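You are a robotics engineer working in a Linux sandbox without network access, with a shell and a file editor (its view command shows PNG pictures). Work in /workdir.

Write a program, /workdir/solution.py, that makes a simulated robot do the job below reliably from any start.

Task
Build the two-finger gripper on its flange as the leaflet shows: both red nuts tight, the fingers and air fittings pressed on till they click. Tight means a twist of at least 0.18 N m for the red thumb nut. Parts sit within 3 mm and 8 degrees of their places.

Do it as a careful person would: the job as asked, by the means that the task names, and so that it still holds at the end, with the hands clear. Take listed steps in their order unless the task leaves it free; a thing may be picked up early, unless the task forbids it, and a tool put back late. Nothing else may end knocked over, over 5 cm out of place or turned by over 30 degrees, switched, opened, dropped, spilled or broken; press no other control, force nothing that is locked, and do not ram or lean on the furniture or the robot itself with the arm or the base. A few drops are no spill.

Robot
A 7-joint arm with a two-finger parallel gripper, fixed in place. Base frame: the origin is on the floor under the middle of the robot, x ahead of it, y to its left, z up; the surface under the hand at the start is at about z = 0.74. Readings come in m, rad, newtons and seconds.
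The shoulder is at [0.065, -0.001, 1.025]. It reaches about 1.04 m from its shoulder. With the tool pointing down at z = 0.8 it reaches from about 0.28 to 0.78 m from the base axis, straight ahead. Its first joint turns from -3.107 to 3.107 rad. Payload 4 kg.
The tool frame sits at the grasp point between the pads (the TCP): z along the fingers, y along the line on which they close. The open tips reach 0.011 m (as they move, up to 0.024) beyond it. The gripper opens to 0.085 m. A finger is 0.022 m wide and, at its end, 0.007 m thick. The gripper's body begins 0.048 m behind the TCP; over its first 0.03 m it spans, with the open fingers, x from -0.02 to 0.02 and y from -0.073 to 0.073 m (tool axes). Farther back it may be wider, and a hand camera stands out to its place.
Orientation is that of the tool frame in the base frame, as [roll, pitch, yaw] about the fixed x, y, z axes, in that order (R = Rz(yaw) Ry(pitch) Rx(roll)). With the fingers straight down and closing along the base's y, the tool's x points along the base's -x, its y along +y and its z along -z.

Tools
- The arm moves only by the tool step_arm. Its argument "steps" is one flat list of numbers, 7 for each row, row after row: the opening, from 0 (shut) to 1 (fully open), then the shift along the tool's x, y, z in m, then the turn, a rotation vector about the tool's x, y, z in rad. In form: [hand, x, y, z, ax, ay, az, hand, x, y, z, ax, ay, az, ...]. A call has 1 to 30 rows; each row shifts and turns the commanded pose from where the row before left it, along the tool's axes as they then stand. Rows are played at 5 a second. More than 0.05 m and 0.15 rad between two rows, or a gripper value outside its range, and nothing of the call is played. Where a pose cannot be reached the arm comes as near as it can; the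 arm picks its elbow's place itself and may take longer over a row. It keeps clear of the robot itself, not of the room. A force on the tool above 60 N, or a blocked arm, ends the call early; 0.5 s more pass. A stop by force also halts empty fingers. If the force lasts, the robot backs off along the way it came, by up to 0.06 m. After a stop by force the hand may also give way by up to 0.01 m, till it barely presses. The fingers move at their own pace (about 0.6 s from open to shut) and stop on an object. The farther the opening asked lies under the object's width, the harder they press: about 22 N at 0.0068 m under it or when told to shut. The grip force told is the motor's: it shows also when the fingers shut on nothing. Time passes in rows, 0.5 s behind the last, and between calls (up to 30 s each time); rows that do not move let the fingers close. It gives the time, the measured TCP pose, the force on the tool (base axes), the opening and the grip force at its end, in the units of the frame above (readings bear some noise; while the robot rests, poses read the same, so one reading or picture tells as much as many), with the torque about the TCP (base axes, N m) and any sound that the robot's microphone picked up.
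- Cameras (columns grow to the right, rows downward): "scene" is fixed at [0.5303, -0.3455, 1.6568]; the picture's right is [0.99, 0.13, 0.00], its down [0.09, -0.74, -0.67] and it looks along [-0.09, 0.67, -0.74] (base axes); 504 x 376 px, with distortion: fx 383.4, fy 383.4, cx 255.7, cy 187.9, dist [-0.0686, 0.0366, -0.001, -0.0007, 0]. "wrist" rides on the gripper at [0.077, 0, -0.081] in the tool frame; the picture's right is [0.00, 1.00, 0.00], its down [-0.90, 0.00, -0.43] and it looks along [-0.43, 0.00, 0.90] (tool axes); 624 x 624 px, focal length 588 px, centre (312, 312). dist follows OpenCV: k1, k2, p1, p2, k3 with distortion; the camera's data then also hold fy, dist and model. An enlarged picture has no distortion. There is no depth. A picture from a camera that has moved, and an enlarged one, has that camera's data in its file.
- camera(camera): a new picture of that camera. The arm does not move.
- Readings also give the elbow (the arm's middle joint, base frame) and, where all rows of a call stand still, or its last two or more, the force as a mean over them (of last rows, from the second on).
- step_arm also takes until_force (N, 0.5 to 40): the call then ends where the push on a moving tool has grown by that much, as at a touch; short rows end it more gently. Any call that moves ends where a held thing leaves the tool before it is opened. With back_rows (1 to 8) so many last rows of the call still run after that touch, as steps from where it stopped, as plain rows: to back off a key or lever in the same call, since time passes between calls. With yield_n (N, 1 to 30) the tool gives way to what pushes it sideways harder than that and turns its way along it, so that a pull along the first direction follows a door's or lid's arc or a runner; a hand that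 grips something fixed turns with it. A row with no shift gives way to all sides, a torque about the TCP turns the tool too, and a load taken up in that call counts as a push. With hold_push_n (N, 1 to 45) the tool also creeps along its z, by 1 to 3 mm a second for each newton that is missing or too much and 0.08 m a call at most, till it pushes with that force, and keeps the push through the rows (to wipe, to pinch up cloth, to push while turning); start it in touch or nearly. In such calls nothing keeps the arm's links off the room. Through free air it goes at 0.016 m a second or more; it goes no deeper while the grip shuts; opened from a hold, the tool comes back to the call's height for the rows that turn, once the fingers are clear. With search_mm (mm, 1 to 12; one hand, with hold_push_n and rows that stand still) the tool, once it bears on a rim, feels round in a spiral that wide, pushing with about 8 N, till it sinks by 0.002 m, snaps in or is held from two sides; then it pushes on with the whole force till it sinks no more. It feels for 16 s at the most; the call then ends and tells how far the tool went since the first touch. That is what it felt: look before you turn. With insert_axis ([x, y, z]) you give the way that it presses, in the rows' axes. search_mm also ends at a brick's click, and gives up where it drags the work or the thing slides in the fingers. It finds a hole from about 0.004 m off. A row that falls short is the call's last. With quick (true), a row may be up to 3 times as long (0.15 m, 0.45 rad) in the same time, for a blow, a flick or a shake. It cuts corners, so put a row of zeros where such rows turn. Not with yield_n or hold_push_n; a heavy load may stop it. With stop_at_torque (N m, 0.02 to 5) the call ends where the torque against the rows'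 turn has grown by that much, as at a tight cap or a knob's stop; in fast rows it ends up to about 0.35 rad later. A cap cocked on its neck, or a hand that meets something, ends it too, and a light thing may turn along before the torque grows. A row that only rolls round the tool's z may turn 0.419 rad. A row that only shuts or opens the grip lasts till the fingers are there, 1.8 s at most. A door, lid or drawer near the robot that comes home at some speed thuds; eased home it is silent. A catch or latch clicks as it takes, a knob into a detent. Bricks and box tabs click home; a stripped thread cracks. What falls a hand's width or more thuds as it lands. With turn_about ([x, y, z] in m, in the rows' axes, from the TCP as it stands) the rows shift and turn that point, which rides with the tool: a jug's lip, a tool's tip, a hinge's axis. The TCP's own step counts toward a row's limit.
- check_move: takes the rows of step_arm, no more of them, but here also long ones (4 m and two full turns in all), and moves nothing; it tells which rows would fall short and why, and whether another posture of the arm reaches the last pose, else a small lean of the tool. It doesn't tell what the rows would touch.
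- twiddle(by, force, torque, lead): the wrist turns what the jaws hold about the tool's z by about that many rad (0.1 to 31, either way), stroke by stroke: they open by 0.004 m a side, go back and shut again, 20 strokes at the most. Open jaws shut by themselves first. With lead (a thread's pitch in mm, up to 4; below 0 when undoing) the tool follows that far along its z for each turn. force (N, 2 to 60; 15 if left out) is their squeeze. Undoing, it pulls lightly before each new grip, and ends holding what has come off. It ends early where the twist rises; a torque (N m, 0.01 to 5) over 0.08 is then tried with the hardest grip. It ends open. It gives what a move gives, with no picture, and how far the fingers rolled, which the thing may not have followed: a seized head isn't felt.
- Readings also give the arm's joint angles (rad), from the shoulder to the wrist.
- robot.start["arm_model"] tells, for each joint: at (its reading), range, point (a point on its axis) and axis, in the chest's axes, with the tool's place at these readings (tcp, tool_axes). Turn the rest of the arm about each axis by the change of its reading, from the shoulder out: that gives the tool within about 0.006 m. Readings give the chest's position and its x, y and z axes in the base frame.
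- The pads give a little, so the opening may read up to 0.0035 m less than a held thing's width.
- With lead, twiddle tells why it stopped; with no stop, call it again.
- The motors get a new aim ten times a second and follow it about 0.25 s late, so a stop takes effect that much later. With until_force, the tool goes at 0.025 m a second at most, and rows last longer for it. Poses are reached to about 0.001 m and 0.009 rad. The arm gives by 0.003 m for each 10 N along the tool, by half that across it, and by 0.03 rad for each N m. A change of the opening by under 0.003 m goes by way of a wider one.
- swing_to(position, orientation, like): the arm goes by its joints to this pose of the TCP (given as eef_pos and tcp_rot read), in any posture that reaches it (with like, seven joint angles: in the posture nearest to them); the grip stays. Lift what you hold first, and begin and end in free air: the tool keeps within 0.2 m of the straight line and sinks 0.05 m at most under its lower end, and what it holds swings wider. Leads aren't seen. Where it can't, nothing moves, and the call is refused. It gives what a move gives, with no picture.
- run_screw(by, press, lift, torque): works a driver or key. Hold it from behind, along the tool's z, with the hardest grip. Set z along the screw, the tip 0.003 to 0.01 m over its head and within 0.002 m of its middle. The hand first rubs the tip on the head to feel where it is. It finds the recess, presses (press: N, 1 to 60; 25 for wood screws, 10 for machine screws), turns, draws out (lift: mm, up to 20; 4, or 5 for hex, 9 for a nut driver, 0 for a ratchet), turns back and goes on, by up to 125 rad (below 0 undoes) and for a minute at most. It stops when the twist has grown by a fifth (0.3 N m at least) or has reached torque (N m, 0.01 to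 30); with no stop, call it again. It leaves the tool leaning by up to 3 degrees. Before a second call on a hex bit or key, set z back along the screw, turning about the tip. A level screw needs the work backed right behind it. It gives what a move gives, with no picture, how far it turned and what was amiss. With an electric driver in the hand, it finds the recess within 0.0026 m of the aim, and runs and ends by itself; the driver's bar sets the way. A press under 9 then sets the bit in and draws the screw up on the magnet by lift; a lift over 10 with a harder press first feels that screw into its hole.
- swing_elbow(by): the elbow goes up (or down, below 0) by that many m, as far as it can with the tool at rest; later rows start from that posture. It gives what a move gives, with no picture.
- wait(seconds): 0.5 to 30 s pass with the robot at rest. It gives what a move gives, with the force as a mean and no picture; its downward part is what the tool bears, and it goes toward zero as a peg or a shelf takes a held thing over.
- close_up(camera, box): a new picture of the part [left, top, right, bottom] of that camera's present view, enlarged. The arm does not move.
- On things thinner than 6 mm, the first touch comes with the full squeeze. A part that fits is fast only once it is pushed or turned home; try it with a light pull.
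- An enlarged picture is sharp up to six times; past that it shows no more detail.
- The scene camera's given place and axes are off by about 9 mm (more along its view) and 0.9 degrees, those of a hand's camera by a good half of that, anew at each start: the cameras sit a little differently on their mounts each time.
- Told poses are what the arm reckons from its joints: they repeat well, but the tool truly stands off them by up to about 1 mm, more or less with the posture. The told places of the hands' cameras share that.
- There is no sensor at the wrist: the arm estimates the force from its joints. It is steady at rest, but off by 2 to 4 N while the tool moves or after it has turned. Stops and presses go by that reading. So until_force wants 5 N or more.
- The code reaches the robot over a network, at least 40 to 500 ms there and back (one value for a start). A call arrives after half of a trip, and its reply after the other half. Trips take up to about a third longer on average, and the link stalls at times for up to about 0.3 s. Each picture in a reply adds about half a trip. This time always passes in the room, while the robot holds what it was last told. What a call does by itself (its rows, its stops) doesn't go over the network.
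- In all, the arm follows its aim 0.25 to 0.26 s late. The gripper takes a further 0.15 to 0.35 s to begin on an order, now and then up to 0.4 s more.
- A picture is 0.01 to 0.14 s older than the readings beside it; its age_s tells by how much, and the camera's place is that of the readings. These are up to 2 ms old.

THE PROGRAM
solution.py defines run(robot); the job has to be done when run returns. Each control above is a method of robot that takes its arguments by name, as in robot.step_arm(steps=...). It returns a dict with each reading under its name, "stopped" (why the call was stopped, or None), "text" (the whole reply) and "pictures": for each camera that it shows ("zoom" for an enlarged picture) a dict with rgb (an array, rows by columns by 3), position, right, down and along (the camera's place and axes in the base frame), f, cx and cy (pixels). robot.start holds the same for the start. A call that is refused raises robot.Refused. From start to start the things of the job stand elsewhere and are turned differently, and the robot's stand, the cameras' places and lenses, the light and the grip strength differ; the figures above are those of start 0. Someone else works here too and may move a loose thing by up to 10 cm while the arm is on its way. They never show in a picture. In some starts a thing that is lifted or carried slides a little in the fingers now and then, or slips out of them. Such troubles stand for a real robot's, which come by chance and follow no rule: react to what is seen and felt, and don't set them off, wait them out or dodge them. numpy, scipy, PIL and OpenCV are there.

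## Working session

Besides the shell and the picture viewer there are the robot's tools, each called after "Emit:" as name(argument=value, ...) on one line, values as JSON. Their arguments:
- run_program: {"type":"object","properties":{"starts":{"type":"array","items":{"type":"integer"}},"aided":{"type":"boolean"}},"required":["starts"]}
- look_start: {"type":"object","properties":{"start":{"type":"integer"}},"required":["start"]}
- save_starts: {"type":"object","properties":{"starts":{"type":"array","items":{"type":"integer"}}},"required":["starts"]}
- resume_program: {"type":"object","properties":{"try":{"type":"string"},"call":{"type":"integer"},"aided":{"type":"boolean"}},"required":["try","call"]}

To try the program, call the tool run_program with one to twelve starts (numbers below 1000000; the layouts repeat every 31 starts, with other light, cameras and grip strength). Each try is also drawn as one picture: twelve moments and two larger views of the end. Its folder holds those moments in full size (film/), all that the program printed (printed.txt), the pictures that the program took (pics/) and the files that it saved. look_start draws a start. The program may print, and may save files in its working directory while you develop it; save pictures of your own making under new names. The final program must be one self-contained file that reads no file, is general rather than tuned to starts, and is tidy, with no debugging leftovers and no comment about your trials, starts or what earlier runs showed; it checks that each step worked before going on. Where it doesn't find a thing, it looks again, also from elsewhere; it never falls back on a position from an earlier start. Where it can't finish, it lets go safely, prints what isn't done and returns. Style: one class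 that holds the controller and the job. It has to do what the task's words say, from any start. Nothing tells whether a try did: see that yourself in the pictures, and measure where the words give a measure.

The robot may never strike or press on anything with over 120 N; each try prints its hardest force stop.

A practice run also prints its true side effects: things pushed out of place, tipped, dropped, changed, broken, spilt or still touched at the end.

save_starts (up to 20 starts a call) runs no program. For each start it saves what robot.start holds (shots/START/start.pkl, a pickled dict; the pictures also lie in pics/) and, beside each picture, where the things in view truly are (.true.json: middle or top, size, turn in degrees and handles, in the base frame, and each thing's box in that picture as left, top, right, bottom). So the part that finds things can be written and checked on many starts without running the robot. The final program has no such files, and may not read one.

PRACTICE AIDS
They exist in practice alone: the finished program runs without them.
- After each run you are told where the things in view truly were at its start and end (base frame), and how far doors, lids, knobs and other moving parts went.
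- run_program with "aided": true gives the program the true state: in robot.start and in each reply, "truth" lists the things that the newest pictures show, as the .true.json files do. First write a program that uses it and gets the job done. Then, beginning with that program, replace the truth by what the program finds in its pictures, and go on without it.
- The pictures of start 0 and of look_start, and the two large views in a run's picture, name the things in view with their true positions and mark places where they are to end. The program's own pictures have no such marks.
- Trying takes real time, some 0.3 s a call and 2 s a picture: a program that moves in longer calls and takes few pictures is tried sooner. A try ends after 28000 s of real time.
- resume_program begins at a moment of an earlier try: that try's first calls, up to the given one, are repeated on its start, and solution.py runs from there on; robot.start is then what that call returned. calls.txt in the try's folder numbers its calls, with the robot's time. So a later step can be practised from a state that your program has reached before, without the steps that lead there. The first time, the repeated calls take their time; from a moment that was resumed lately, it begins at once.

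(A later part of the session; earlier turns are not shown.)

Emit:
run_program(starts=[376,320,375,322,343,383,411,435,318,440,316,449])

```text
start 376: the program ran to its end; ended at 944 s after 409 calls; force stops 0; side effects: none; picture: runs/039_start376/film.png
truly, at the start (base frame, m): gripper housing middle [0.647, 0.273, 0.749], turned 5.0 degrees; brass pinion middle [0.487, -0.253, 0.746], turned -117.0 degrees; gripper cover middle [0.609, -0.196, 0.744], turned -170.0 degrees; toothed rack middle [0.497, -0.085, 0.755], turned -151.0 degrees; dowel pin middle [0.452, 0.222, 0.75], turned -179.0 degrees; finger tip middle [0.656, -0.372, 0.749], turned -14.0 degrees; toothed rack middle [0.584, 0.401, 0.755], turned -123.0 degrees; dowel pin middle [0.523, 0.15, 0.75], turned 134.0 degrees; finger tip middle [0.663, -0.3, 0.749], turned -120.0 degrees; jaw sensor middle [0.437, -0.074, 0.757], turned 12.0 degrees; snap-on finger middle [0.578, -0.099, 0.764], turned 22.0 degrees; red thumb nut middle [0.495, -0.022, 0.747], turned 108.0 degrees; air fitting middle [0.475, 0.117, 0.754], turned 41.0 degrees; snap-on finger middle [0.675, -0.088, 0.764], turned 85.0 degrees; red thumb nut middle [0.493, 0.065, 0.747], turned 167.0 degrees; air fitting middle [0.773, 0.355, 0.754], turned -93.0 degrees
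truly, at the end (base frame, m): gripper housing middle [0.603, 0.05, 0.765], turned -90.0 degrees; gripper cover middle [0.617, 0.051, 0.778], turned -90.0 degrees; toothed rack middle [0.6, 0.057, 0.777], turned 90.0 degrees; dowel pin middle [0.617, 0.009, 0.772], turned 166.0 degrees; finger tip middle [0.617, 0.077, 0.83], turned 0.0 degrees; toothed rack middle [0.633, 0.044, 0.777], turned -90.0 degrees; dowel pin middle [0.617, 0.092, 0.772], turned 138.0 degrees; finger tip middle [0.617, 0.024, 0.83], turned -90.0 degrees; jaw sensor middle [0.574, 0.051, 0.779], turned 24.0 degrees; snap-on finger middle [0.626, 0.024, 0.807], turned -90.0 degrees; red thumb nut middle [0.617, -0.018, 0.789], turned 86.0 degrees; air fitting middle [0.574, 0.016, 0.781], turned 30.0 degrees; snap-on finger middle [0.608, 0.077, 0.807], turned 90.0 degrees; red thumb nut middle [0.617, 0.118, 0.789], turned 148.0 degrees; air fitting middle [0.574, 0.084, 0.781], turned -90.0 degrees; parts block middle [0.497, 0.285, 0.747], turned -90.0 degrees
END t 944.2 calls 409 built 16

start 320: the program ran to its end; ended at 1085 s after 430 calls; force stops 0; side effects: none; picture: runs/039_start320/film.png
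truly, at the start (base frame, m): gripper housing middle [0.409, 0.516, 0.749], turned -159.0 degrees; brass pinion middle [0.714, 0.278, 0.746], turned 104.0 degrees; gripper cover middle [0.677, -0.04, 0.744], turned 127.0 degrees; toothed rack middle [0.569, 0.403, 0.755], turned 119.0 degrees; dowel pin middle [0.309, 0.582, 0.75], turned 164.0 degrees; finger tip middle [0.491, 0.122, 0.749], turned -53.0 degrees; toothed rack middle [0.512, 0.398, 0.755], turned 119.0 degrees; dowel pin middle [0.463, 0.141, 0.75], turned -110.0 degrees; finger tip middle [0.715, 0.13, 0.749], turned -134.0 degrees; jaw sensor middle [0.639, 0.243, 0.757], turned -124.0 degrees; snap-on finger middle [0.599, 0.061, 0.764], turned 58.0 degrees; red thumb nut middle [0.596, 0.136, 0.747], turned 177.0 degrees; air fitting middle [0.379, 0.264, 0.754], turned 21.0 degrees; snap-on finger middle [0.673, 0.345, 0.764], turned 126.0 degrees; red thumb nut middle [0.424, 0.223, 0.747], turned 35.0 degrees; air fitting middle [0.39, 0.182, 0.754], turned 72.0 degrees
truly, at the end (base frame, m): gripper housing middle [0.497, 0.285, 0.765], turned -45.0 degrees; gripper cover middle [0.507, 0.295, 0.778], turned 135.0 degrees; toothed rack middle [0.492, 0.286, 0.777], turned 135.0 degrees; dowel pin middle [0.537, 0.265, 0.772], turned 131.0 degrees; finger tip middle [0.526, 0.277, 0.83], turned -45.0 degrees; toothed rack middle [0.523, 0.303, 0.777], turned -45.0 degrees; dowel pin middle [0.477, 0.325, 0.772], turned -76.0 degrees; finger tip middle [0.489, 0.312, 0.83], turned -134.0 degrees; jaw sensor middle [0.477, 0.264, 0.779], turned -96.0 degrees; snap-on finger middle [0.532, 0.284, 0.807], turned -44.0 degrees; red thumb nut middle [0.555, 0.247, 0.789], turned 167.0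 degrees; air fitting middle [0.501, 0.241, 0.781], turned 15.0 degrees; snap-on finger middle [0.483, 0.305, 0.807], turned 135.0 degrees; red thumb nut middle [0.459, 0.343, 0.789], turned 9.0 degrees; air fitting middle [0.452, 0.288, 0.781], turned 76.0 degrees; parts block middle [0.256, 0.376, 0.747], turned -45.0 degrees
Step 9, nut: the fingers did not close on it
END t 1084.8 calls 430 built 16

start 375: the program ran to its end; ended at 1168 s after 428 calls; force stops 0; side effects: none; picture: runs/039_start375/film.png
truly, at the start (base frame, m): gripper housing middle [0.385, 0.607, 0.749], turned -164.0 degrees; brass pinion middle [0.368, 0.447, 0.746], turned 50.0 degrees; gripper cover middle [0.643, 0.026, 0.744], turned -60.0 degrees; toothed rack middle [0.531, 0.554, 0.755], turned -116.0 degrees; dowel pin middle [0.421, 0.316, 0.75], turned 160.0 degrees; finger tip middle [0.673, 0.425, 0.749], turned 17.0 degrees; toothed rack middle [0.313, 0.494, 0.755], turned -76.0 degrees; dowel pin middle [0.355, 0.331, 0.75], turned -76.0 degrees; finger tip middle [0.75, 0.193, 0.749], turned -148.0 degrees; jaw sensor middle [0.453, 0.171, 0.757], turned -42.0 degrees; snap-on finger middle [0.551, 0.489, 0.764], turned 43.0 degrees; red thumb nut middle [0.504, 0.227, 0.747], turned -73.0 degrees; air fitting middle [0.364, 0.256, 0.754], turned 128.0 degrees; snap-on finger middle [0.749, 0.049, 0.764], turned -143.0 degrees; red thumb nut middle [0.685, 0.362, 0.747], turned -97.0 degrees; air fitting middle [0.241, 0.548, 0.754], turned 82.0 degrees
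truly, at the end (base frame, m): gripper housing middle [0.497, 0.355, 0.765], turned -45.0 degrees; gripper cover middle [0.507, 0.365, 0.778], turned -45.0 degrees; toothed rack middle [0.523, 0.372, 0.777], turned -45.0 degrees; finger tip middle [0.488, 0.383, 0.83], turned 45.0 degrees; toothed rack middle [0.491, 0.358, 0.777], turned 135.0 degrees; dowel pin middle [0.477, 0.395, 0.772], turned -81.0 degrees; finger tip middle [0.526, 0.346, 0.83], turned -134.0 degrees; jaw sensor middle [0.477, 0.334, 0.779], turned -17.0 degrees; snap-on finger middle [0.482, 0.377, 0.807], turned 136.0 degrees; red thumb nut middle [0.555, 0.317, 0.789], turned -101.0 degrees; air fitting middle [0.452, 0.359, 0.781], turned 135.0 degrees; snap-on finger middle [0.532, 0.353, 0.807], turned -45.0 degrees; red thumb nut middle [0.459, 0.414, 0.789], turned -91.0 degrees; air fitting middle [0.5, 0.311, 0.781], turned 75.0 degrees; parts block middle [0.256, 0.447, 0.747], turned -45.0 degrees; gripper leaflet middle [0.727, 0.593, 0.873], turned -45.0 degrees
miss tip 10.4; END t 1168.3 calls 428 built 16

start 322: the program ran to its end; ended at 946 s after 399 calls; force stops 0; side effects: none; picture: runs/039_start322/film.png
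truly, at the start (base frame, m): gripper housing middle [0.211, 0.664, 0.749], turned -135.0 degrees; brass pinion middle [0.408, 0.251, 0.746], turned -96.0 degrees; gripper cover middle [0.497, 0.115, 0.744], turned -18.0 degrees; toothed rack middle [0.214, 0.544, 0.755], turned -152.0 degrees; dowel pin middle [0.105, 0.571, 0.75], turned -63.0 degrees; finger tip middle [0.231, 0.263, 0.749], turned -28.0 degrees; toothed rack middle [0.318, 0.583, 0.755], turned 30.0 degrees; dowel pin middle [0.24, 0.377, 0.75], turned -20.0 degrees; finger tip middle [0.609, 0.303, 0.749], turned 50.0 degrees; jaw sensor middle [0.401, 0.458, 0.757], turned -122.0 degrees; snap-on finger middle [0.559, 0.289, 0.764], turned -138.0 degrees; red thumb nut middle [0.171, 0.487, 0.747], turned -105.0 degrees; air fitting middle [0.318, 0.248, 0.754], turned -12.0 degrees; snap-on finger middle [0.464, 0.434, 0.764], turned 153.0 degrees; red thumb nut middle [0.494, 0.385, 0.747], turned -13.0 degrees; air fitting middle [0.052, 0.404, 0.754], turned -25.0 degrees
truly, at the end (base frame, m): gripper housing middle [0.321, 0.391, 0.765], turned -45.0 degrees; gripper cover middle [0.331, 0.401, 0.778], turned 135.0 degrees; toothed rack middle [0.347, 0.409, 0.777], turned -45.0 degrees; dowel pin middle [0.36, 0.371, 0.772], turned -98.0 degrees; finger tip middle [0.349, 0.383, 0.83], turned -45.0 degrees; toothed rack middle [0.315, 0.393, 0.777], turned 135.0 degrees; dowel pin middle [0.301, 0.431, 0.772], turned 2.0 degrees; finger tip middle [0.312, 0.42, 0.83], turned 135.0 degrees; jaw sensor middle [0.301, 0.371, 0.779], turned -121.0 degrees; snap-on finger middle [0.356, 0.389, 0.807], turned -45.0 degrees; red thumb nut middle [0.378, 0.353, 0.789], turned -157.0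 degrees; air fitting middle [0.276, 0.394, 0.781], turned -165.0 degrees; snap-on finger middle [0.306, 0.413, 0.807], turned 135.0 degrees; red thumb nut middle [0.282, 0.449, 0.789], turned -42.0 degrees; air fitting middle [0.324, 0.346, 0.781], turned -45.0 degrees; parts block middle [0.079, 0.482, 0.747], turned -45.0 degrees
miss finger 7.5; END t 946.0 calls 399 built 16

start 343: the program ran to its end; ended at 913 s after 411 calls; force stops 0; side effects: none; picture: runs/039_start343/film.png
truly, at the start (base frame, m): gripper housing middle [0.323, 0.538, 0.749], turned -142.0 degrees; brass pinion middle [0.344, 0.223, 0.746], turned -8.0 degrees; gripper cover middle [0.593, 0.218, 0.744], turned -157.0 degrees; toothed rack middle [0.252, 0.219, 0.755], turned -170.0 degrees; dowel pin middle [0.212, 0.453, 0.75], turned 158.0 degrees; finger tip middle [0.362, 0.165, 0.749], turned -76.0 degrees; toothed rack middle [0.495, 0.398, 0.755], turned 60.0 degrees; dowel pin middle [0.306, 0.245, 0.75], turned 21.0 degrees; finger tip middle [0.551, 0.339, 0.749], turned -112.0 degrees; jaw sensor middle [0.112, 0.523, 0.757], turned -138.0 degrees; snap-on finger middle [0.26, 0.296, 0.764], turned 21.0 degrees; red thumb nut middle [0.432, 0.173, 0.747], turned -163.0 degrees; air fitting middle [0.179, 0.439, 0.754], turned 14.0 degrees; snap-on finger middle [0.61, 0.104, 0.764], turned 177.0 degrees; red thumb nut middle [0.493, 0.149, 0.747], turned 1.0 degrees; air fitting middle [0.438, 0.445, 0.754], turned 11.0 degrees
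truly, at the end (base frame, m): gripper housing middle [0.392, 0.321, 0.765], turned -45.0 degrees; gripper cover middle [0.401, 0.331, 0.778], turned 135.0 degrees; toothed rack middle [0.386, 0.323, 0.777], turned 135.0 degrees; dowel pin middle [0.372, 0.36, 0.772], turned 143.0 degrees; finger tip middle [0.419, 0.313, 0.83], turned -45.0 degrees; toothed rack middle [0.417, 0.339, 0.777], turned -45.0 degrees; finger tip middle [0.383, 0.349, 0.83], turned -135.0 degrees; jaw sensor middle [0.37, 0.3, 0.779], turned -168.0 degrees; snap-on finger middle [0.426, 0.32, 0.807], turned -45.0 degrees; red thumb nut middle [0.353, 0.378, 0.789], turned -159.0 degrees; air fitting middle [0.347, 0.324, 0.781], turned 15.0 degrees; snap-on finger middle [0.377, 0.342, 0.807], turned 136.0 degrees; red thumb nut middle [0.449, 0.282, 0.789], turned -15.0 degrees; air fitting middle [0.395, 0.276, 0.781], turned 15.0 degrees; parts block middle [0.15, 0.412, 0.747], turned -45.0 degrees; gripper leaflet middle [0.636, 0.533, 0.873], turned -46.0 degrees
miss rack 12.5; miss rack 10.5; END t 912.9 calls 411 built 16

start 383: the program ran to its end; ended at 1213 s after 559 calls; force stops 0; side effects: none; picture: runs/039_start383/film.png
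truly, at the start (base frame, m): gripper housing middle [0.446, 0.574, 0.749], turned 55.0 degrees; brass pinion middle [0.786, 0.337, 0.746], turned -139.0 degrees; gripper cover middle [0.85, 0.235, 0.744], turned -24.0 degrees; toothed rack middle [0.432, 0.277, 0.755], turned -122.0 degrees; dowel pin middle [0.289, 0.368, 0.75], turned -82.0 degrees; finger tip middle [0.551, 0.218, 0.749], turned 15.0 degrees; toothed rack middle [0.496, 0.263, 0.755], turned 13.0 degrees; dowel pin middle [0.297, 0.551, 0.75], turned 20.0 degrees; finger tip middle [0.697, 0.293, 0.749], turned 0.0 degrees; jaw sensor middle [0.227, 0.469, 0.757], turned 130.0 degrees; snap-on finger middle [0.611, 0.205, 0.764], turned 142.0 degrees; red thumb nut middle [0.766, 0.149, 0.747], turned 85.0 degrees; air fitting middle [0.649, 0.468, 0.754], turned 79.0 degrees; snap-on finger middle [0.679, 0.206, 0.764], turned 18.0 degrees; red thumb nut middle [0.588, 0.067, 0.747], turned 31.0 degrees; air fitting middle [0.501, 0.448, 0.754], turned -111.0 degrees
truly, at the end (base frame, m): gripper housing middle [0.568, 0.356, 0.765], turned -45.0 degrees; gripper cover middle [0.578, 0.366, 0.778], turned 135.0 degrees; toothed rack middle [0.563, 0.357, 0.777], turned 135.0 degrees; dowel pin middle [0.608, 0.336, 0.772], turned -110.0 degrees; finger tip middle [0.597, 0.347, 0.83], turned 46.0 degrees; toothed rack middle [0.594, 0.373, 0.777], turned -45.0 degrees; dowel pin middle [0.548, 0.395, 0.772], turned -22.0 degrees; finger tip middle [0.561, 0.383, 0.83], turned 46.0 degrees; jaw sensor middle [0.547, 0.335, 0.779], turned 105.0 degrees; snap-on finger middle [0.554, 0.377, 0.807], turned 135.0 degrees; red thumb nut middle [0.53, 0.414, 0.789], turned 89.0 degrees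; air fitting middle [0.572, 0.311, 0.781], turned 75.0 degrees; snap-on finger middle [0.603, 0.354, 0.807], turned -44.0 degrees; red thumb nut middle [0.626, 0.317, 0.789], turned 38.0 degrees; air fitting middle [0.523, 0.359, 0.781], turned 75.0 degrees; parts block middle [0.327, 0.447, 0.747], turned -45.0 degrees
miss rack 10.8; miss rack 11.5; miss nut 8.0; Step 8, nut: it has slid too far in the fingers
Step 15, fitting: the fingers did not close on it
END t 1213.4 calls 559 built 16

start 411: the program ran to its end; ended at 1041 s after 403 calls; force stops 0; side effects: none; picture: runs/039_start411/film.png
truly, at the start (base frame, m): gripper housing middle [0.249, 0.627, 0.749], turned -123.0 degrees; brass pinion middle [0.459, 0.127, 0.746], turned -169.0 degrees; gripper cover middle [0.735, 0.272, 0.744], turned 37.0 degrees; toothed rack middle [0.505, 0.438, 0.755], turned 178.0 degrees; dowel pin middle [0.244, 0.345, 0.75], turned -139.0 degrees; finger tip middle [0.641, 0.401, 0.749], turned 96.0 degrees; toothed rack middle [0.456, 0.529, 0.755], turned 22.0 degrees; dowel pin middle [0.27, 0.376, 0.75], turned 125.0 degrees; finger tip middle [0.288, 0.324, 0.749], turned -68.0 degrees; jaw sensor middle [0.334, 0.511, 0.757], turned -32.0 degrees; snap-on finger middle [0.43, 0.236, 0.764], turned 176.0 degrees; red thumb nut middle [0.567, 0.224, 0.747], turned -178.0 degrees; air fitting middle [0.186, 0.375, 0.754], turned -128.0 degrees; snap-on finger middle [0.586, 0.476, 0.764], turned 61.0 degrees; red thumb nut middle [0.611, 0.063, 0.747], turned -52.0 degrees; air fitting middle [0.338, 0.273, 0.754], turned 5.0 degrees
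truly, at the end (base frame, m): gripper housing middle [0.392, 0.391, 0.765], turned -45.0 degrees; gripper cover middle [0.401, 0.401, 0.778], turned 135.0 degrees; toothed rack middle [0.386, 0.393, 0.777], turned 135.0 degrees; dowel pin middle [0.431, 0.371, 0.772], turned -146.0 degrees; finger tip middle [0.383, 0.419, 0.83], turned 45.0 degrees; toothed rack middle [0.417, 0.408, 0.777], turned -45.0 degrees; dowel pin middle [0.372, 0.43, 0.772], turned 108.0 degrees; finger tip middle [0.42, 0.382, 0.83], turned -45.0 degrees; jaw sensor middle [0.371, 0.37, 0.779], turned -46.0 degrees; snap-on finger middle [0.426, 0.389, 0.807], turned -45.0 degrees; red thumb nut middle [0.449, 0.353, 0.789], turned -179.0 degrees; air fitting middle [0.395, 0.346, 0.781], turned -165.0 degrees; snap-on finger middle [0.377, 0.412, 0.807], turned 135.0 degrees; red thumb nut middle [0.353, 0.449, 0.789], turned -34.0 degrees; air fitting middle [0.347, 0.394, 0.781], turned 15.0 degrees; parts block middle [0.15, 0.482, 0.747], turned -45.0 degrees
END t 1040.4 calls 403 built 16

start 435: the program ran to its end; ended at 1021 s after 404 calls; force stops 0; side effects: none; picture: runs/039_start435/film.png
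truly, at the start (base frame, m): gripper housing middle [0.165, 0.577, 0.749], turned -64.0 degrees; brass pinion middle [0.648, 0.087, 0.746], turned -7.0 degrees; gripper cover middle [0.612, 0.291, 0.744], turned -59.0 degrees; toothed rack middle [0.321, 0.231, 0.755], turned -58.0 degrees; dowel pin middle [0.253, 0.473, 0.75], turned -91.0 degrees; finger tip middle [0.593, 0.099, 0.749], turned 35.0 degrees; toothed rack middle [0.336, 0.56, 0.755], turned 169.0 degrees; dowel pin middle [0.03, 0.435, 0.75], turned -21.0 degrees; finger tip middle [0.451, 0.064, 0.749], turned 164.0 degrees; jaw sensor middle [0.296, 0.495, 0.757], turned 140.0 degrees; snap-on finger middle [0.366, 0.129, 0.764], turned 144.0 degrees; red thumb nut middle [0.439, 0.182, 0.747], turned 74.0 degrees; air fitting middle [0.227, 0.308, 0.754], turned -102.0 degrees; snap-on finger middle [0.496, 0.13, 0.764], turned 69.0 degrees; red thumb nut middle [0.512, 0.427, 0.747], turned -96.0 degrees; air fitting middle [0.095, 0.404, 0.754], turned 153.0 degrees
truly, at the end (base frame, m): gripper housing middle [0.357, 0.356, 0.765], turned -45.0 degrees; gripper cover middle [0.366, 0.366, 0.778], turned -45.0 degrees; toothed rack middle [0.349, 0.358, 0.777], turned 134.0 degrees; dowel pin middle [0.336, 0.395, 0.772], turned -105.0 degrees; finger tip middle [0.347, 0.385, 0.83], turned 46.0 degrees; toothed rack middle [0.383, 0.373, 0.777], turned -45.0 degrees; dowel pin middle [0.396, 0.336, 0.772], turned -56.0 degrees; finger tip middle [0.385, 0.347, 0.83], turned -134.0 degrees; jaw sensor middle [0.336, 0.335, 0.779], turned 134.0 degrees; snap-on finger middle [0.341, 0.378, 0.807], turned 135.0 degrees; red thumb nut middle [0.414, 0.317, 0.789], turned 39.0 degrees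; air fitting middle [0.312, 0.359, 0.781], turned -105.0 degrees; snap-on finger middle [0.392, 0.354, 0.807], turned -45.0 degrees; red thumb nut middle [0.317, 0.414, 0.789], turned -86.0 degrees; air fitting middle [0.36, 0.311, 0.781], turned 135.0 degrees; parts block middle [0.115, 0.447, 0.747], turned -45.0 degrees
miss rack 11.9; END t 1020.9 calls 404 built 16

start 318: the program ran to its end; ended at 955 s after 398 calls; force stops 0; side effects: none; picture: runs/039_start318/film.png
truly, at the start (base frame, m): gripper housing middle [0.249, 0.627, 0.749], turned -123.0 degrees; brass pinion middle [0.459, 0.127, 0.746], turned -169.0 degrees; gripper cover middle [0.735, 0.272, 0.744], turned 37.0 degrees; toothed rack middle [0.505, 0.438, 0.755], turned 178.0 degrees; dowel pin middle [0.244, 0.345, 0.75], turned -139.0 degrees; finger tip middle [0.641, 0.401, 0.749], turned 96.0 degrees; toothed rack middle [0.456, 0.529, 0.755], turned 22.0 degrees; dowel pin middle [0.27, 0.376, 0.75], turned 125.0 degrees; finger tip middle [0.288, 0.324, 0.749], turned -68.0 degrees; jaw sensor middle [0.334, 0.511, 0.757], turned -32.0 degrees; snap-on finger middle [0.43, 0.236, 0.764], turned 176.0 degrees; red thumb nut middle [0.567, 0.224, 0.747], turned -178.0 degrees; air fitting middle [0.186, 0.375, 0.754], turned -128.0 degrees; snap-on finger middle [0.586, 0.476, 0.764], turned 61.0 degrees; red thumb nut middle [0.611, 0.063, 0.747], turned -52.0 degrees; air fitting middle [0.338, 0.273, 0.754], turned 5.0 degrees
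truly, at the end (base frame, m): gripper housing middle [0.391, 0.392, 0.765], turned -45.0 degrees; gripper cover middle [0.401, 0.401, 0.778], turned -45.0 degrees; toothed rack middle [0.385, 0.394, 0.777], turned 134.0 degrees; dowel pin middle [0.371, 0.431, 0.772], turned -145.0 degrees; finger tip middle [0.384, 0.42, 0.83], turned -135.0 degrees; toothed rack middle [0.417, 0.409, 0.777], turned -45.0 degrees; dowel pin middle [0.431, 0.372, 0.772], turned 120.0 degrees; finger tip middle [0.42, 0.383, 0.83], turned -45.0 degrees; jaw sensor middle [0.371, 0.371, 0.779], turned -48.0 degrees; snap-on finger middle [0.426, 0.39, 0.807], turned -46.0 degrees; red thumb nut middle [0.449, 0.353, 0.789], turned -175.0 degrees; air fitting middle [0.394, 0.347, 0.781], turned -166.0 degrees; snap-on finger middle [0.377, 0.413, 0.807], turned 135.0 degrees; red thumb nut middle [0.353, 0.449, 0.789], turned -45.0 degrees; air fitting middle [0.346, 0.395, 0.781], turned 15.0 degrees; parts block middle [0.15, 0.482, 0.747], turned -45.0 degrees
miss rack 10.8; END t 955.1 calls 398 built 16

start 440: the program ran to its end; ended at 1138 s after 478 calls; force stops 0; side effects: none; picture: runs/039_start440/film.png
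truly, at the start (base frame, m): gripper housing middle [0.257, 0.582, 0.749], turned -156.0 degrees; brass pinion middle [0.362, 0.184, 0.746], turned 121.0 degrees; gripper cover middle [0.603, 0.178, 0.744], turned 117.0 degrees; toothed rack middle [0.18, 0.644, 0.755], turned 36.0 degrees; dowel pin middle [0.356, 0.546, 0.75], turned -82.0 degrees; finger tip middle [0.473, 0.352, 0.749], turned 176.0 degrees; toothed rack middle [0.073, 0.39, 0.755], turned -11.0 degrees; dowel pin middle [0.083, 0.587, 0.75], turned -107.0 degrees; finger tip middle [0.534, 0.298, 0.749], turned 140.0 degrees; jaw sensor middle [0.43, 0.224, 0.757], turned -9.0 degrees; snap-on finger middle [0.316, 0.263, 0.764], turned 56.0 degrees; red thumb nut middle [0.492, 0.258, 0.747], turned -5.0 degrees; air fitting middle [0.006, 0.474, 0.754], turned 113.0 degrees; snap-on finger middle [0.446, 0.168, 0.764], turned 140.0 degrees; red thumb nut middle [0.217, 0.298, 0.747], turned -16.0 degrees; air fitting middle [0.224, 0.416, 0.754], turned 123.0 degrees
truly, at the end (base frame, m): gripper housing middle [0.356, 0.356, 0.765], turned -45.0 degrees; gripper cover middle [0.366, 0.365, 0.778], turned -45.0 degrees; toothed rack middle [0.382, 0.373, 0.777], turned -45.0 degrees; dowel pin middle [0.336, 0.395, 0.772], turned -104.0 degrees; finger tip middle [0.347, 0.385, 0.83], turned -136.0 degrees; toothed rack middle [0.349, 0.359, 0.777], turned 134.0 degrees; dowel pin middle [0.395, 0.336, 0.772], turned -142.0 degrees; finger tip middle [0.384, 0.348, 0.83], turned 134.0 degrees; jaw sensor middle [0.335, 0.335, 0.779], turned 12.0 degrees; snap-on finger middle [0.391, 0.354, 0.807], turned -45.0 degrees; red thumb nut middle [0.414, 0.317, 0.789], turned -21.0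 degrees; air fitting middle [0.359, 0.311, 0.781], turned 74.0 degrees; snap-on finger middle [0.34, 0.378, 0.807], turned 135.0 degrees; red thumb nut middle [0.317, 0.414, 0.789], turned -45.0 degrees; air fitting middle [0.311, 0.359, 0.781], turned 134.0 degrees; parts block middle [0.115, 0.447, 0.747], turned -45.0 degrees
miss rack 11.1; miss rack 10.7; miss rack 11.2; Step 13, tip: the fingers met something on their way down
miss tip 10.3; miss tip 10.7; miss tip 10.7; END t 1137.4 calls 478 built 16

start 316: the program ran to its end; ended at 947 s after 397 calls; force stops 0; side effects: none; picture: runs/039_start316/film.png
truly, at the start (base frame, m): gripper housing middle [0.257, 0.582, 0.749], turned -156.0 degrees; brass pinion middle [0.362, 0.184, 0.746], turned 121.0 degrees; gripper cover middle [0.603, 0.178, 0.744], turned 117.0 degrees; toothed rack middle [0.18, 0.644, 0.755], turned 36.0 degrees; dowel pin middle [0.356, 0.546, 0.75], turned -82.0 degrees; finger tip middle [0.473, 0.352, 0.749], turned 176.0 degrees; toothed rack middle [0.073, 0.39, 0.755], turned -11.0 degrees; dowel pin middle [0.083, 0.587, 0.75], turned -107.0 degrees; finger tip middle [0.534, 0.298, 0.749], turned 140.0 degrees; jaw sensor middle [0.43, 0.224, 0.757], turned -9.0 degrees; snap-on finger middle [0.316, 0.263, 0.764], turned 56.0 degrees; red thumb nut middle [0.492, 0.258, 0.747], turned -5.0 degrees; air fitting middle [0.006, 0.474, 0.754], turned 113.0 degrees; snap-on finger middle [0.446, 0.168, 0.764], turned 140.0 degrees; red thumb nut middle [0.217, 0.298, 0.747], turned -16.0 degrees; air fitting middle [0.224, 0.416, 0.754], turned 123.0 degrees
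truly, at the end (base frame, m): gripper housing middle [0.356, 0.356, 0.765], turned -45.0 degrees; gripper cover middle [0.365, 0.366, 0.778], turned 135.0 degrees; toothed rack middle [0.382, 0.374, 0.777], turned -45.0 degrees; dowel pin middle [0.336, 0.396, 0.772], turned -97.0 degrees; finger tip middle [0.347, 0.385, 0.83], turned 134.0 degrees; toothed rack middle [0.35, 0.359, 0.777], turned 135.0 degrees; dowel pin middle [0.395, 0.337, 0.772], turned -142.0 degrees; finger tip middle [0.385, 0.348, 0.83], turned 135.0 degrees; jaw sensor middle [0.336, 0.335, 0.779], turned 5.0 degrees; snap-on finger middle [0.391, 0.354, 0.807], turned -45.0 degrees; red thumb nut middle [0.317, 0.414, 0.789], turned -17.0 degrees; air fitting middle [0.359, 0.311, 0.78], turned 75.0 degrees; snap-on finger middle [0.341, 0.378, 0.807], turned 135.0 degrees; red thumb nut middle [0.414, 0.317, 0.789], turned -60.0 degrees; air fitting middle [0.311, 0.359, 0.78], turned 120.0 degrees; parts block middle [0.115, 0.447, 0.747], turned -45.0 degrees
END t 947.0 calls 397 built 16

start 449: the program ran to its end; ended at 1044 s after 458 calls; force stops 0; side effects: none; picture: runs/039_start449/film.png
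truly, at the start (base frame, m): gripper housing middle [0.414, 0.57, 0.749], turned 47.0 degrees; brass pinion middle [0.512, 0.165, 0.746], turned 87.0 degrees; gripper cover middle [0.847, 0.263, 0.744], turned 123.0 degrees; toothed rack middle [0.428, 0.47, 0.755], turned 28.0 degrees; dowel pin middle [0.167, 0.535, 0.75], turned -16.0 degrees; finger tip middle [0.41, 0.255, 0.749], turned -33.0 degrees; toothed rack middle [0.559, 0.499, 0.755], turned -7.0 degrees; dowel pin middle [0.387, 0.42, 0.75], turned -76.0 degrees; finger tip middle [0.713, 0.342, 0.749], turned 149.0 degrees; jaw sensor middle [0.186, 0.439, 0.757], turned 62.0 degrees; snap-on finger middle [0.658, 0.354, 0.764], turned 123.0 degrees; red thumb nut middle [0.722, 0.053, 0.747], turned 76.0 degrees; air fitting middle [0.288, 0.495, 0.754], turned 38.0 degrees; snap-on finger middle [0.422, 0.178, 0.764], turned -131.0 degrees; red thumb nut middle [0.594, 0.236, 0.747], turned 70.0 degrees; air fitting middle [0.279, 0.347, 0.754], turned 166.0 degrees
truly, at the end (base frame, m): gripper housing middle [0.497, 0.357, 0.765], turned -45.0 degrees; gripper cover middle [0.507, 0.366, 0.778], turned -45.0 degrees; toothed rack middle [0.523, 0.374, 0.777], turned -44.0 degrees; dowel pin middle [0.537, 0.336, 0.772], turned -91.0 degrees; finger tip middle [0.525, 0.348, 0.83], turned -44.0 degrees; toothed rack middle [0.491, 0.359, 0.777], turned 135.0 degrees; dowel pin middle [0.477, 0.395, 0.772], turned -22.0 degrees; finger tip middle [0.489, 0.384, 0.83], turned 135.0 degrees; jaw sensor middle [0.476, 0.336, 0.779], turned 36.0 degrees; snap-on finger middle [0.482, 0.378, 0.807], turned 135.0 degrees; red thumb nut middle [0.459, 0.414, 0.789], turned 83.0 degrees; air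 fitting middle [0.501, 0.312, 0.781], turned 15.0 degrees; snap-on finger middle [0.532, 0.354, 0.807], turned -44.0 degrees; red thumb nut middle [0.555, 0.317, 0.789], turned 41.0 degrees; air fitting middle [0.453, 0.36, 0.78], turned 135.0 degrees; parts block middle [0.256, 0.447, 0.747], turned -45.0 degrees
miss finger 7.5; miss tip 10.7; END t 1043.5 calls 458 built 16
```

```bash
cd /workdir/dev; ls -la; wc -l *.py; ls ../runs | tail -30
```

```text
total 159248
drwxr-xr-x 2 agent agent      4096 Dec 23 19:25 .
drwxr-xr-x 8 agent agent      4096 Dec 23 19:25 ..
-rw-r--r-- 1 agent agent      2014 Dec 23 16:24 a_head.py
-rw-r--r-- 1 agent agent      6115 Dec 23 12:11 b_solid.py
-rwxr-xr-x 1 agent agent       272 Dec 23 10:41 build.sh
-rw-r--r-- 1 agent agent      7876 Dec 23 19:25 c_models.py
-rw-r--r-- 1 agent agent     14242 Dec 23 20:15 d2_find.py
-rw-r--r-- 1 agent agent      9705 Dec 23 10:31 d2_find_v2.py
-rw-r--r-- 1 agent agent      9881 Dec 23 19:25 d_vision.py
-rw-r--r-- 1 agent agent     53195 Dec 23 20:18 e_job.py
-rw-r--r-- 1 agent agent     15086 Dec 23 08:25 e_job_old.py
-rw-r--r-- 1 agent agent     35735 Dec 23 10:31 e_job_v2.py
-rw-r--r-- 1 agent agent     47294 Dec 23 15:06 e_job_v3.py
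-rw-r--r-- 1 agent agent     49157 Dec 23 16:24 e_job_v4.py
-rw-r--r-- 1 agent agent     50345 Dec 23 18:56 e_job_v5.py
-rw-r--r-- 1 agent agent     51785 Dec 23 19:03 e_job_v6.py
-rw-r--r-- 1 agent agent       332 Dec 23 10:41 ed.py
-rw-r--r-- 1 agent agent       648 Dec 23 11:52 jt.py
-rw-r--r-- 1 agent agent      2684 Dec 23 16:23 ld.py
-rwxr-xr-x 1 agent agent       444 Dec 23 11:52 lg.sh
-rw-r--r-- 1 agent agent      1403 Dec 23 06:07 lib0.py
-rw-r--r-- 1 agent agent       112 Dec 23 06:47 m.py
-rw-r--r-- 1 agent agent       406 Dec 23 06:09 mont.py
-rw-r--r-- 1 agent agent 162450081 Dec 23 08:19 obs.pkl
-rw-r--r-- 1 agent agent       410 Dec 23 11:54 ov.py
-rw-r--r-- 1 agent agent      8512 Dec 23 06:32 pm.py
-rw-r--r-- 1 agent agent       927 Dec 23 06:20 rect.py
-rw-r--r-- 1 agent agent      1536 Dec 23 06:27 t1.py
-rw-r--r-- 1 agent agent      1355 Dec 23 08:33 t10.py
-rw-r--r-- 1 agent agent       398 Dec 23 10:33 t11.py
-rw-r--r-- 1 agent agent       878 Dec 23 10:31 t12.py
-rw-r--r-- 1 agent agent      1643 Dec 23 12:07 t13.py
-rw-r--r-- 1 agent agent      1187 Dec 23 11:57 t14.py
-rw-r--r-- 1 agent agent       963 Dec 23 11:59 t15.py
-rw-r--r-- 1 agent agent      1009 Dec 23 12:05 t16.py
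-rw-r--r-- 1 agent agent       432 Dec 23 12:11 t17.py
-rw-r--r-- 1 agent agent      1144 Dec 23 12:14 t18.py
-rw-r--r-- 1 agent agent       651 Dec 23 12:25 t19.py
-rw-r--r-- 1 agent agent      1349 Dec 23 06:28 t2.py
-rw-r--r-- 1 agent agent       937 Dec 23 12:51 t20.py
-rw-r--r-- 1 agent agent       718 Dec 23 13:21 t21.py
-rw-r--r-- 1 agent agent      1179 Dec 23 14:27 t22.py
-rw-r--r-- 1 agent agent       933 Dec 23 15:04 t23.py
-rw-r--r-- 1 agent agent       610 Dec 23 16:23 t24.py
-rw-r--r-- 1 agent agent      1386 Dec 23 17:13 t25.py
-rw-r--r-- 1 agent agent      1693 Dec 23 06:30 t3.py
-rw-r--r-- 1 agent agent      1155 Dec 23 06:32 t4.py
-rw-r--r-- 1 agent agent      1201 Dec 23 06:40 t5.py
-rw-r--r-- 1 agent agent      1094 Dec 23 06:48 t6.py
-rw-r--r-- 1 agent agent      1629 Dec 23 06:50 t7.py
-rw-r--r-- 1 agent agent      1108 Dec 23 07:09 t8.py
-rw-r--r-- 1 agent agent      2452 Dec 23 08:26 t9.py
-rw-r--r-- 1 agent agent       548 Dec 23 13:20 tw.py
-rw-r--r-- 1 agent agent       307 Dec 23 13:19 tx.py
-rw-r--r-- 1 agent agent      9186 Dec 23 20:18 z_dev.py
-rw-r--r-- 1 agent agent       160 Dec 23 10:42 z_drop1.py
-rw-r--r-- 1 agent agent       322 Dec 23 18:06 z_drop2.py
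-rw-r--r-- 1 agent agent      1899 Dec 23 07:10 z_exp1.py
-rw-r--r-- 1 agent agent       910 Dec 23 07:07 z_exp2.py
-rw-r--r-- 1 agent agent      1953 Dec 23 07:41 z_exp3.py
-rw-r--r-- 1 agent agent      1216 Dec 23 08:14 z_exp3h.py
-rw-r--r-- 1 agent agent      1139 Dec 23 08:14 z_exp4.py
-rw-r--r-- 1 agent agent      1095 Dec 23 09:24 z_exp5.py
-rw-r--r-- 1 agent agent       895 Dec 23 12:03 z_exp6.py
-rw-r--r-- 1 agent agent        26 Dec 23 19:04 z_r.py
-rw-r--r-- 1 agent agent      1350 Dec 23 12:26 z_regrasp.py
-rw-r--r-- 1 agent agent       674 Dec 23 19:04 z_res.py
    82 a_head.py
   109 b_solid.py
   152 c_models.py
   272 d2_find.py
   178 d2_find_v2.py
   187 d_vision.py
   940 e_job.py
   299 e_job_old.py
   660 e_job_v2.py
   842 e_job_v3.py
   870 e_job_v4.py
   887 e_job_v5.py
   912 e_job_v6.py
     5 ed.py
     8 jt.py
    54 ld.py
    32 lib0.py
     3 m.py
     9 mont.py
     5 ov.py
   131 pm.py
    14 rect.py
    26 t1.py
    24 t10.py
     6 t11.py
    12 t12.py
    25 t13.py
    18 t14.py
    13 t15.py
    15 t16.py
     6 t17.py
    13 t18.py
    10 t19.py
    24 t2.py
    21 t20.py
    10 t21.py
    21 t22.py
    14 t23.py
    13 t24.py
    30 t25.py
    31 t3.py
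    21 t4.py
    19 t5.py
    18 t6.py
    23 t7.py
    16 t8.py
    31 t9.py
     7 tw.py
     4 tx.py
   126 z_dev.py
     3 z_drop1.py
     7 z_drop2.py
    33 z_exp1.py
    19 z_exp2.py
    40 z_exp3.py
    25 z_exp3h.py
    20 z_exp4.py
    17 z_exp5.py
    16 z_exp6.py
     1 z_r.py
    23 z_regrasp.py
    13 z_res.py
  7465 total
031_start96
032_start32
032_start34
032_start39
032_start40
032_start42
032_start45
032_start66
032_start69
033_start40
034_start41
034_start42
034_start46
034_start65
034_start69
034_start71
034_start74
034_start77
039_start316
039_start318
039_start320
039_start322
039_start343
039_start375
039_start376
039_start383
039_start411
039_start435
039_start440
039_start449
```

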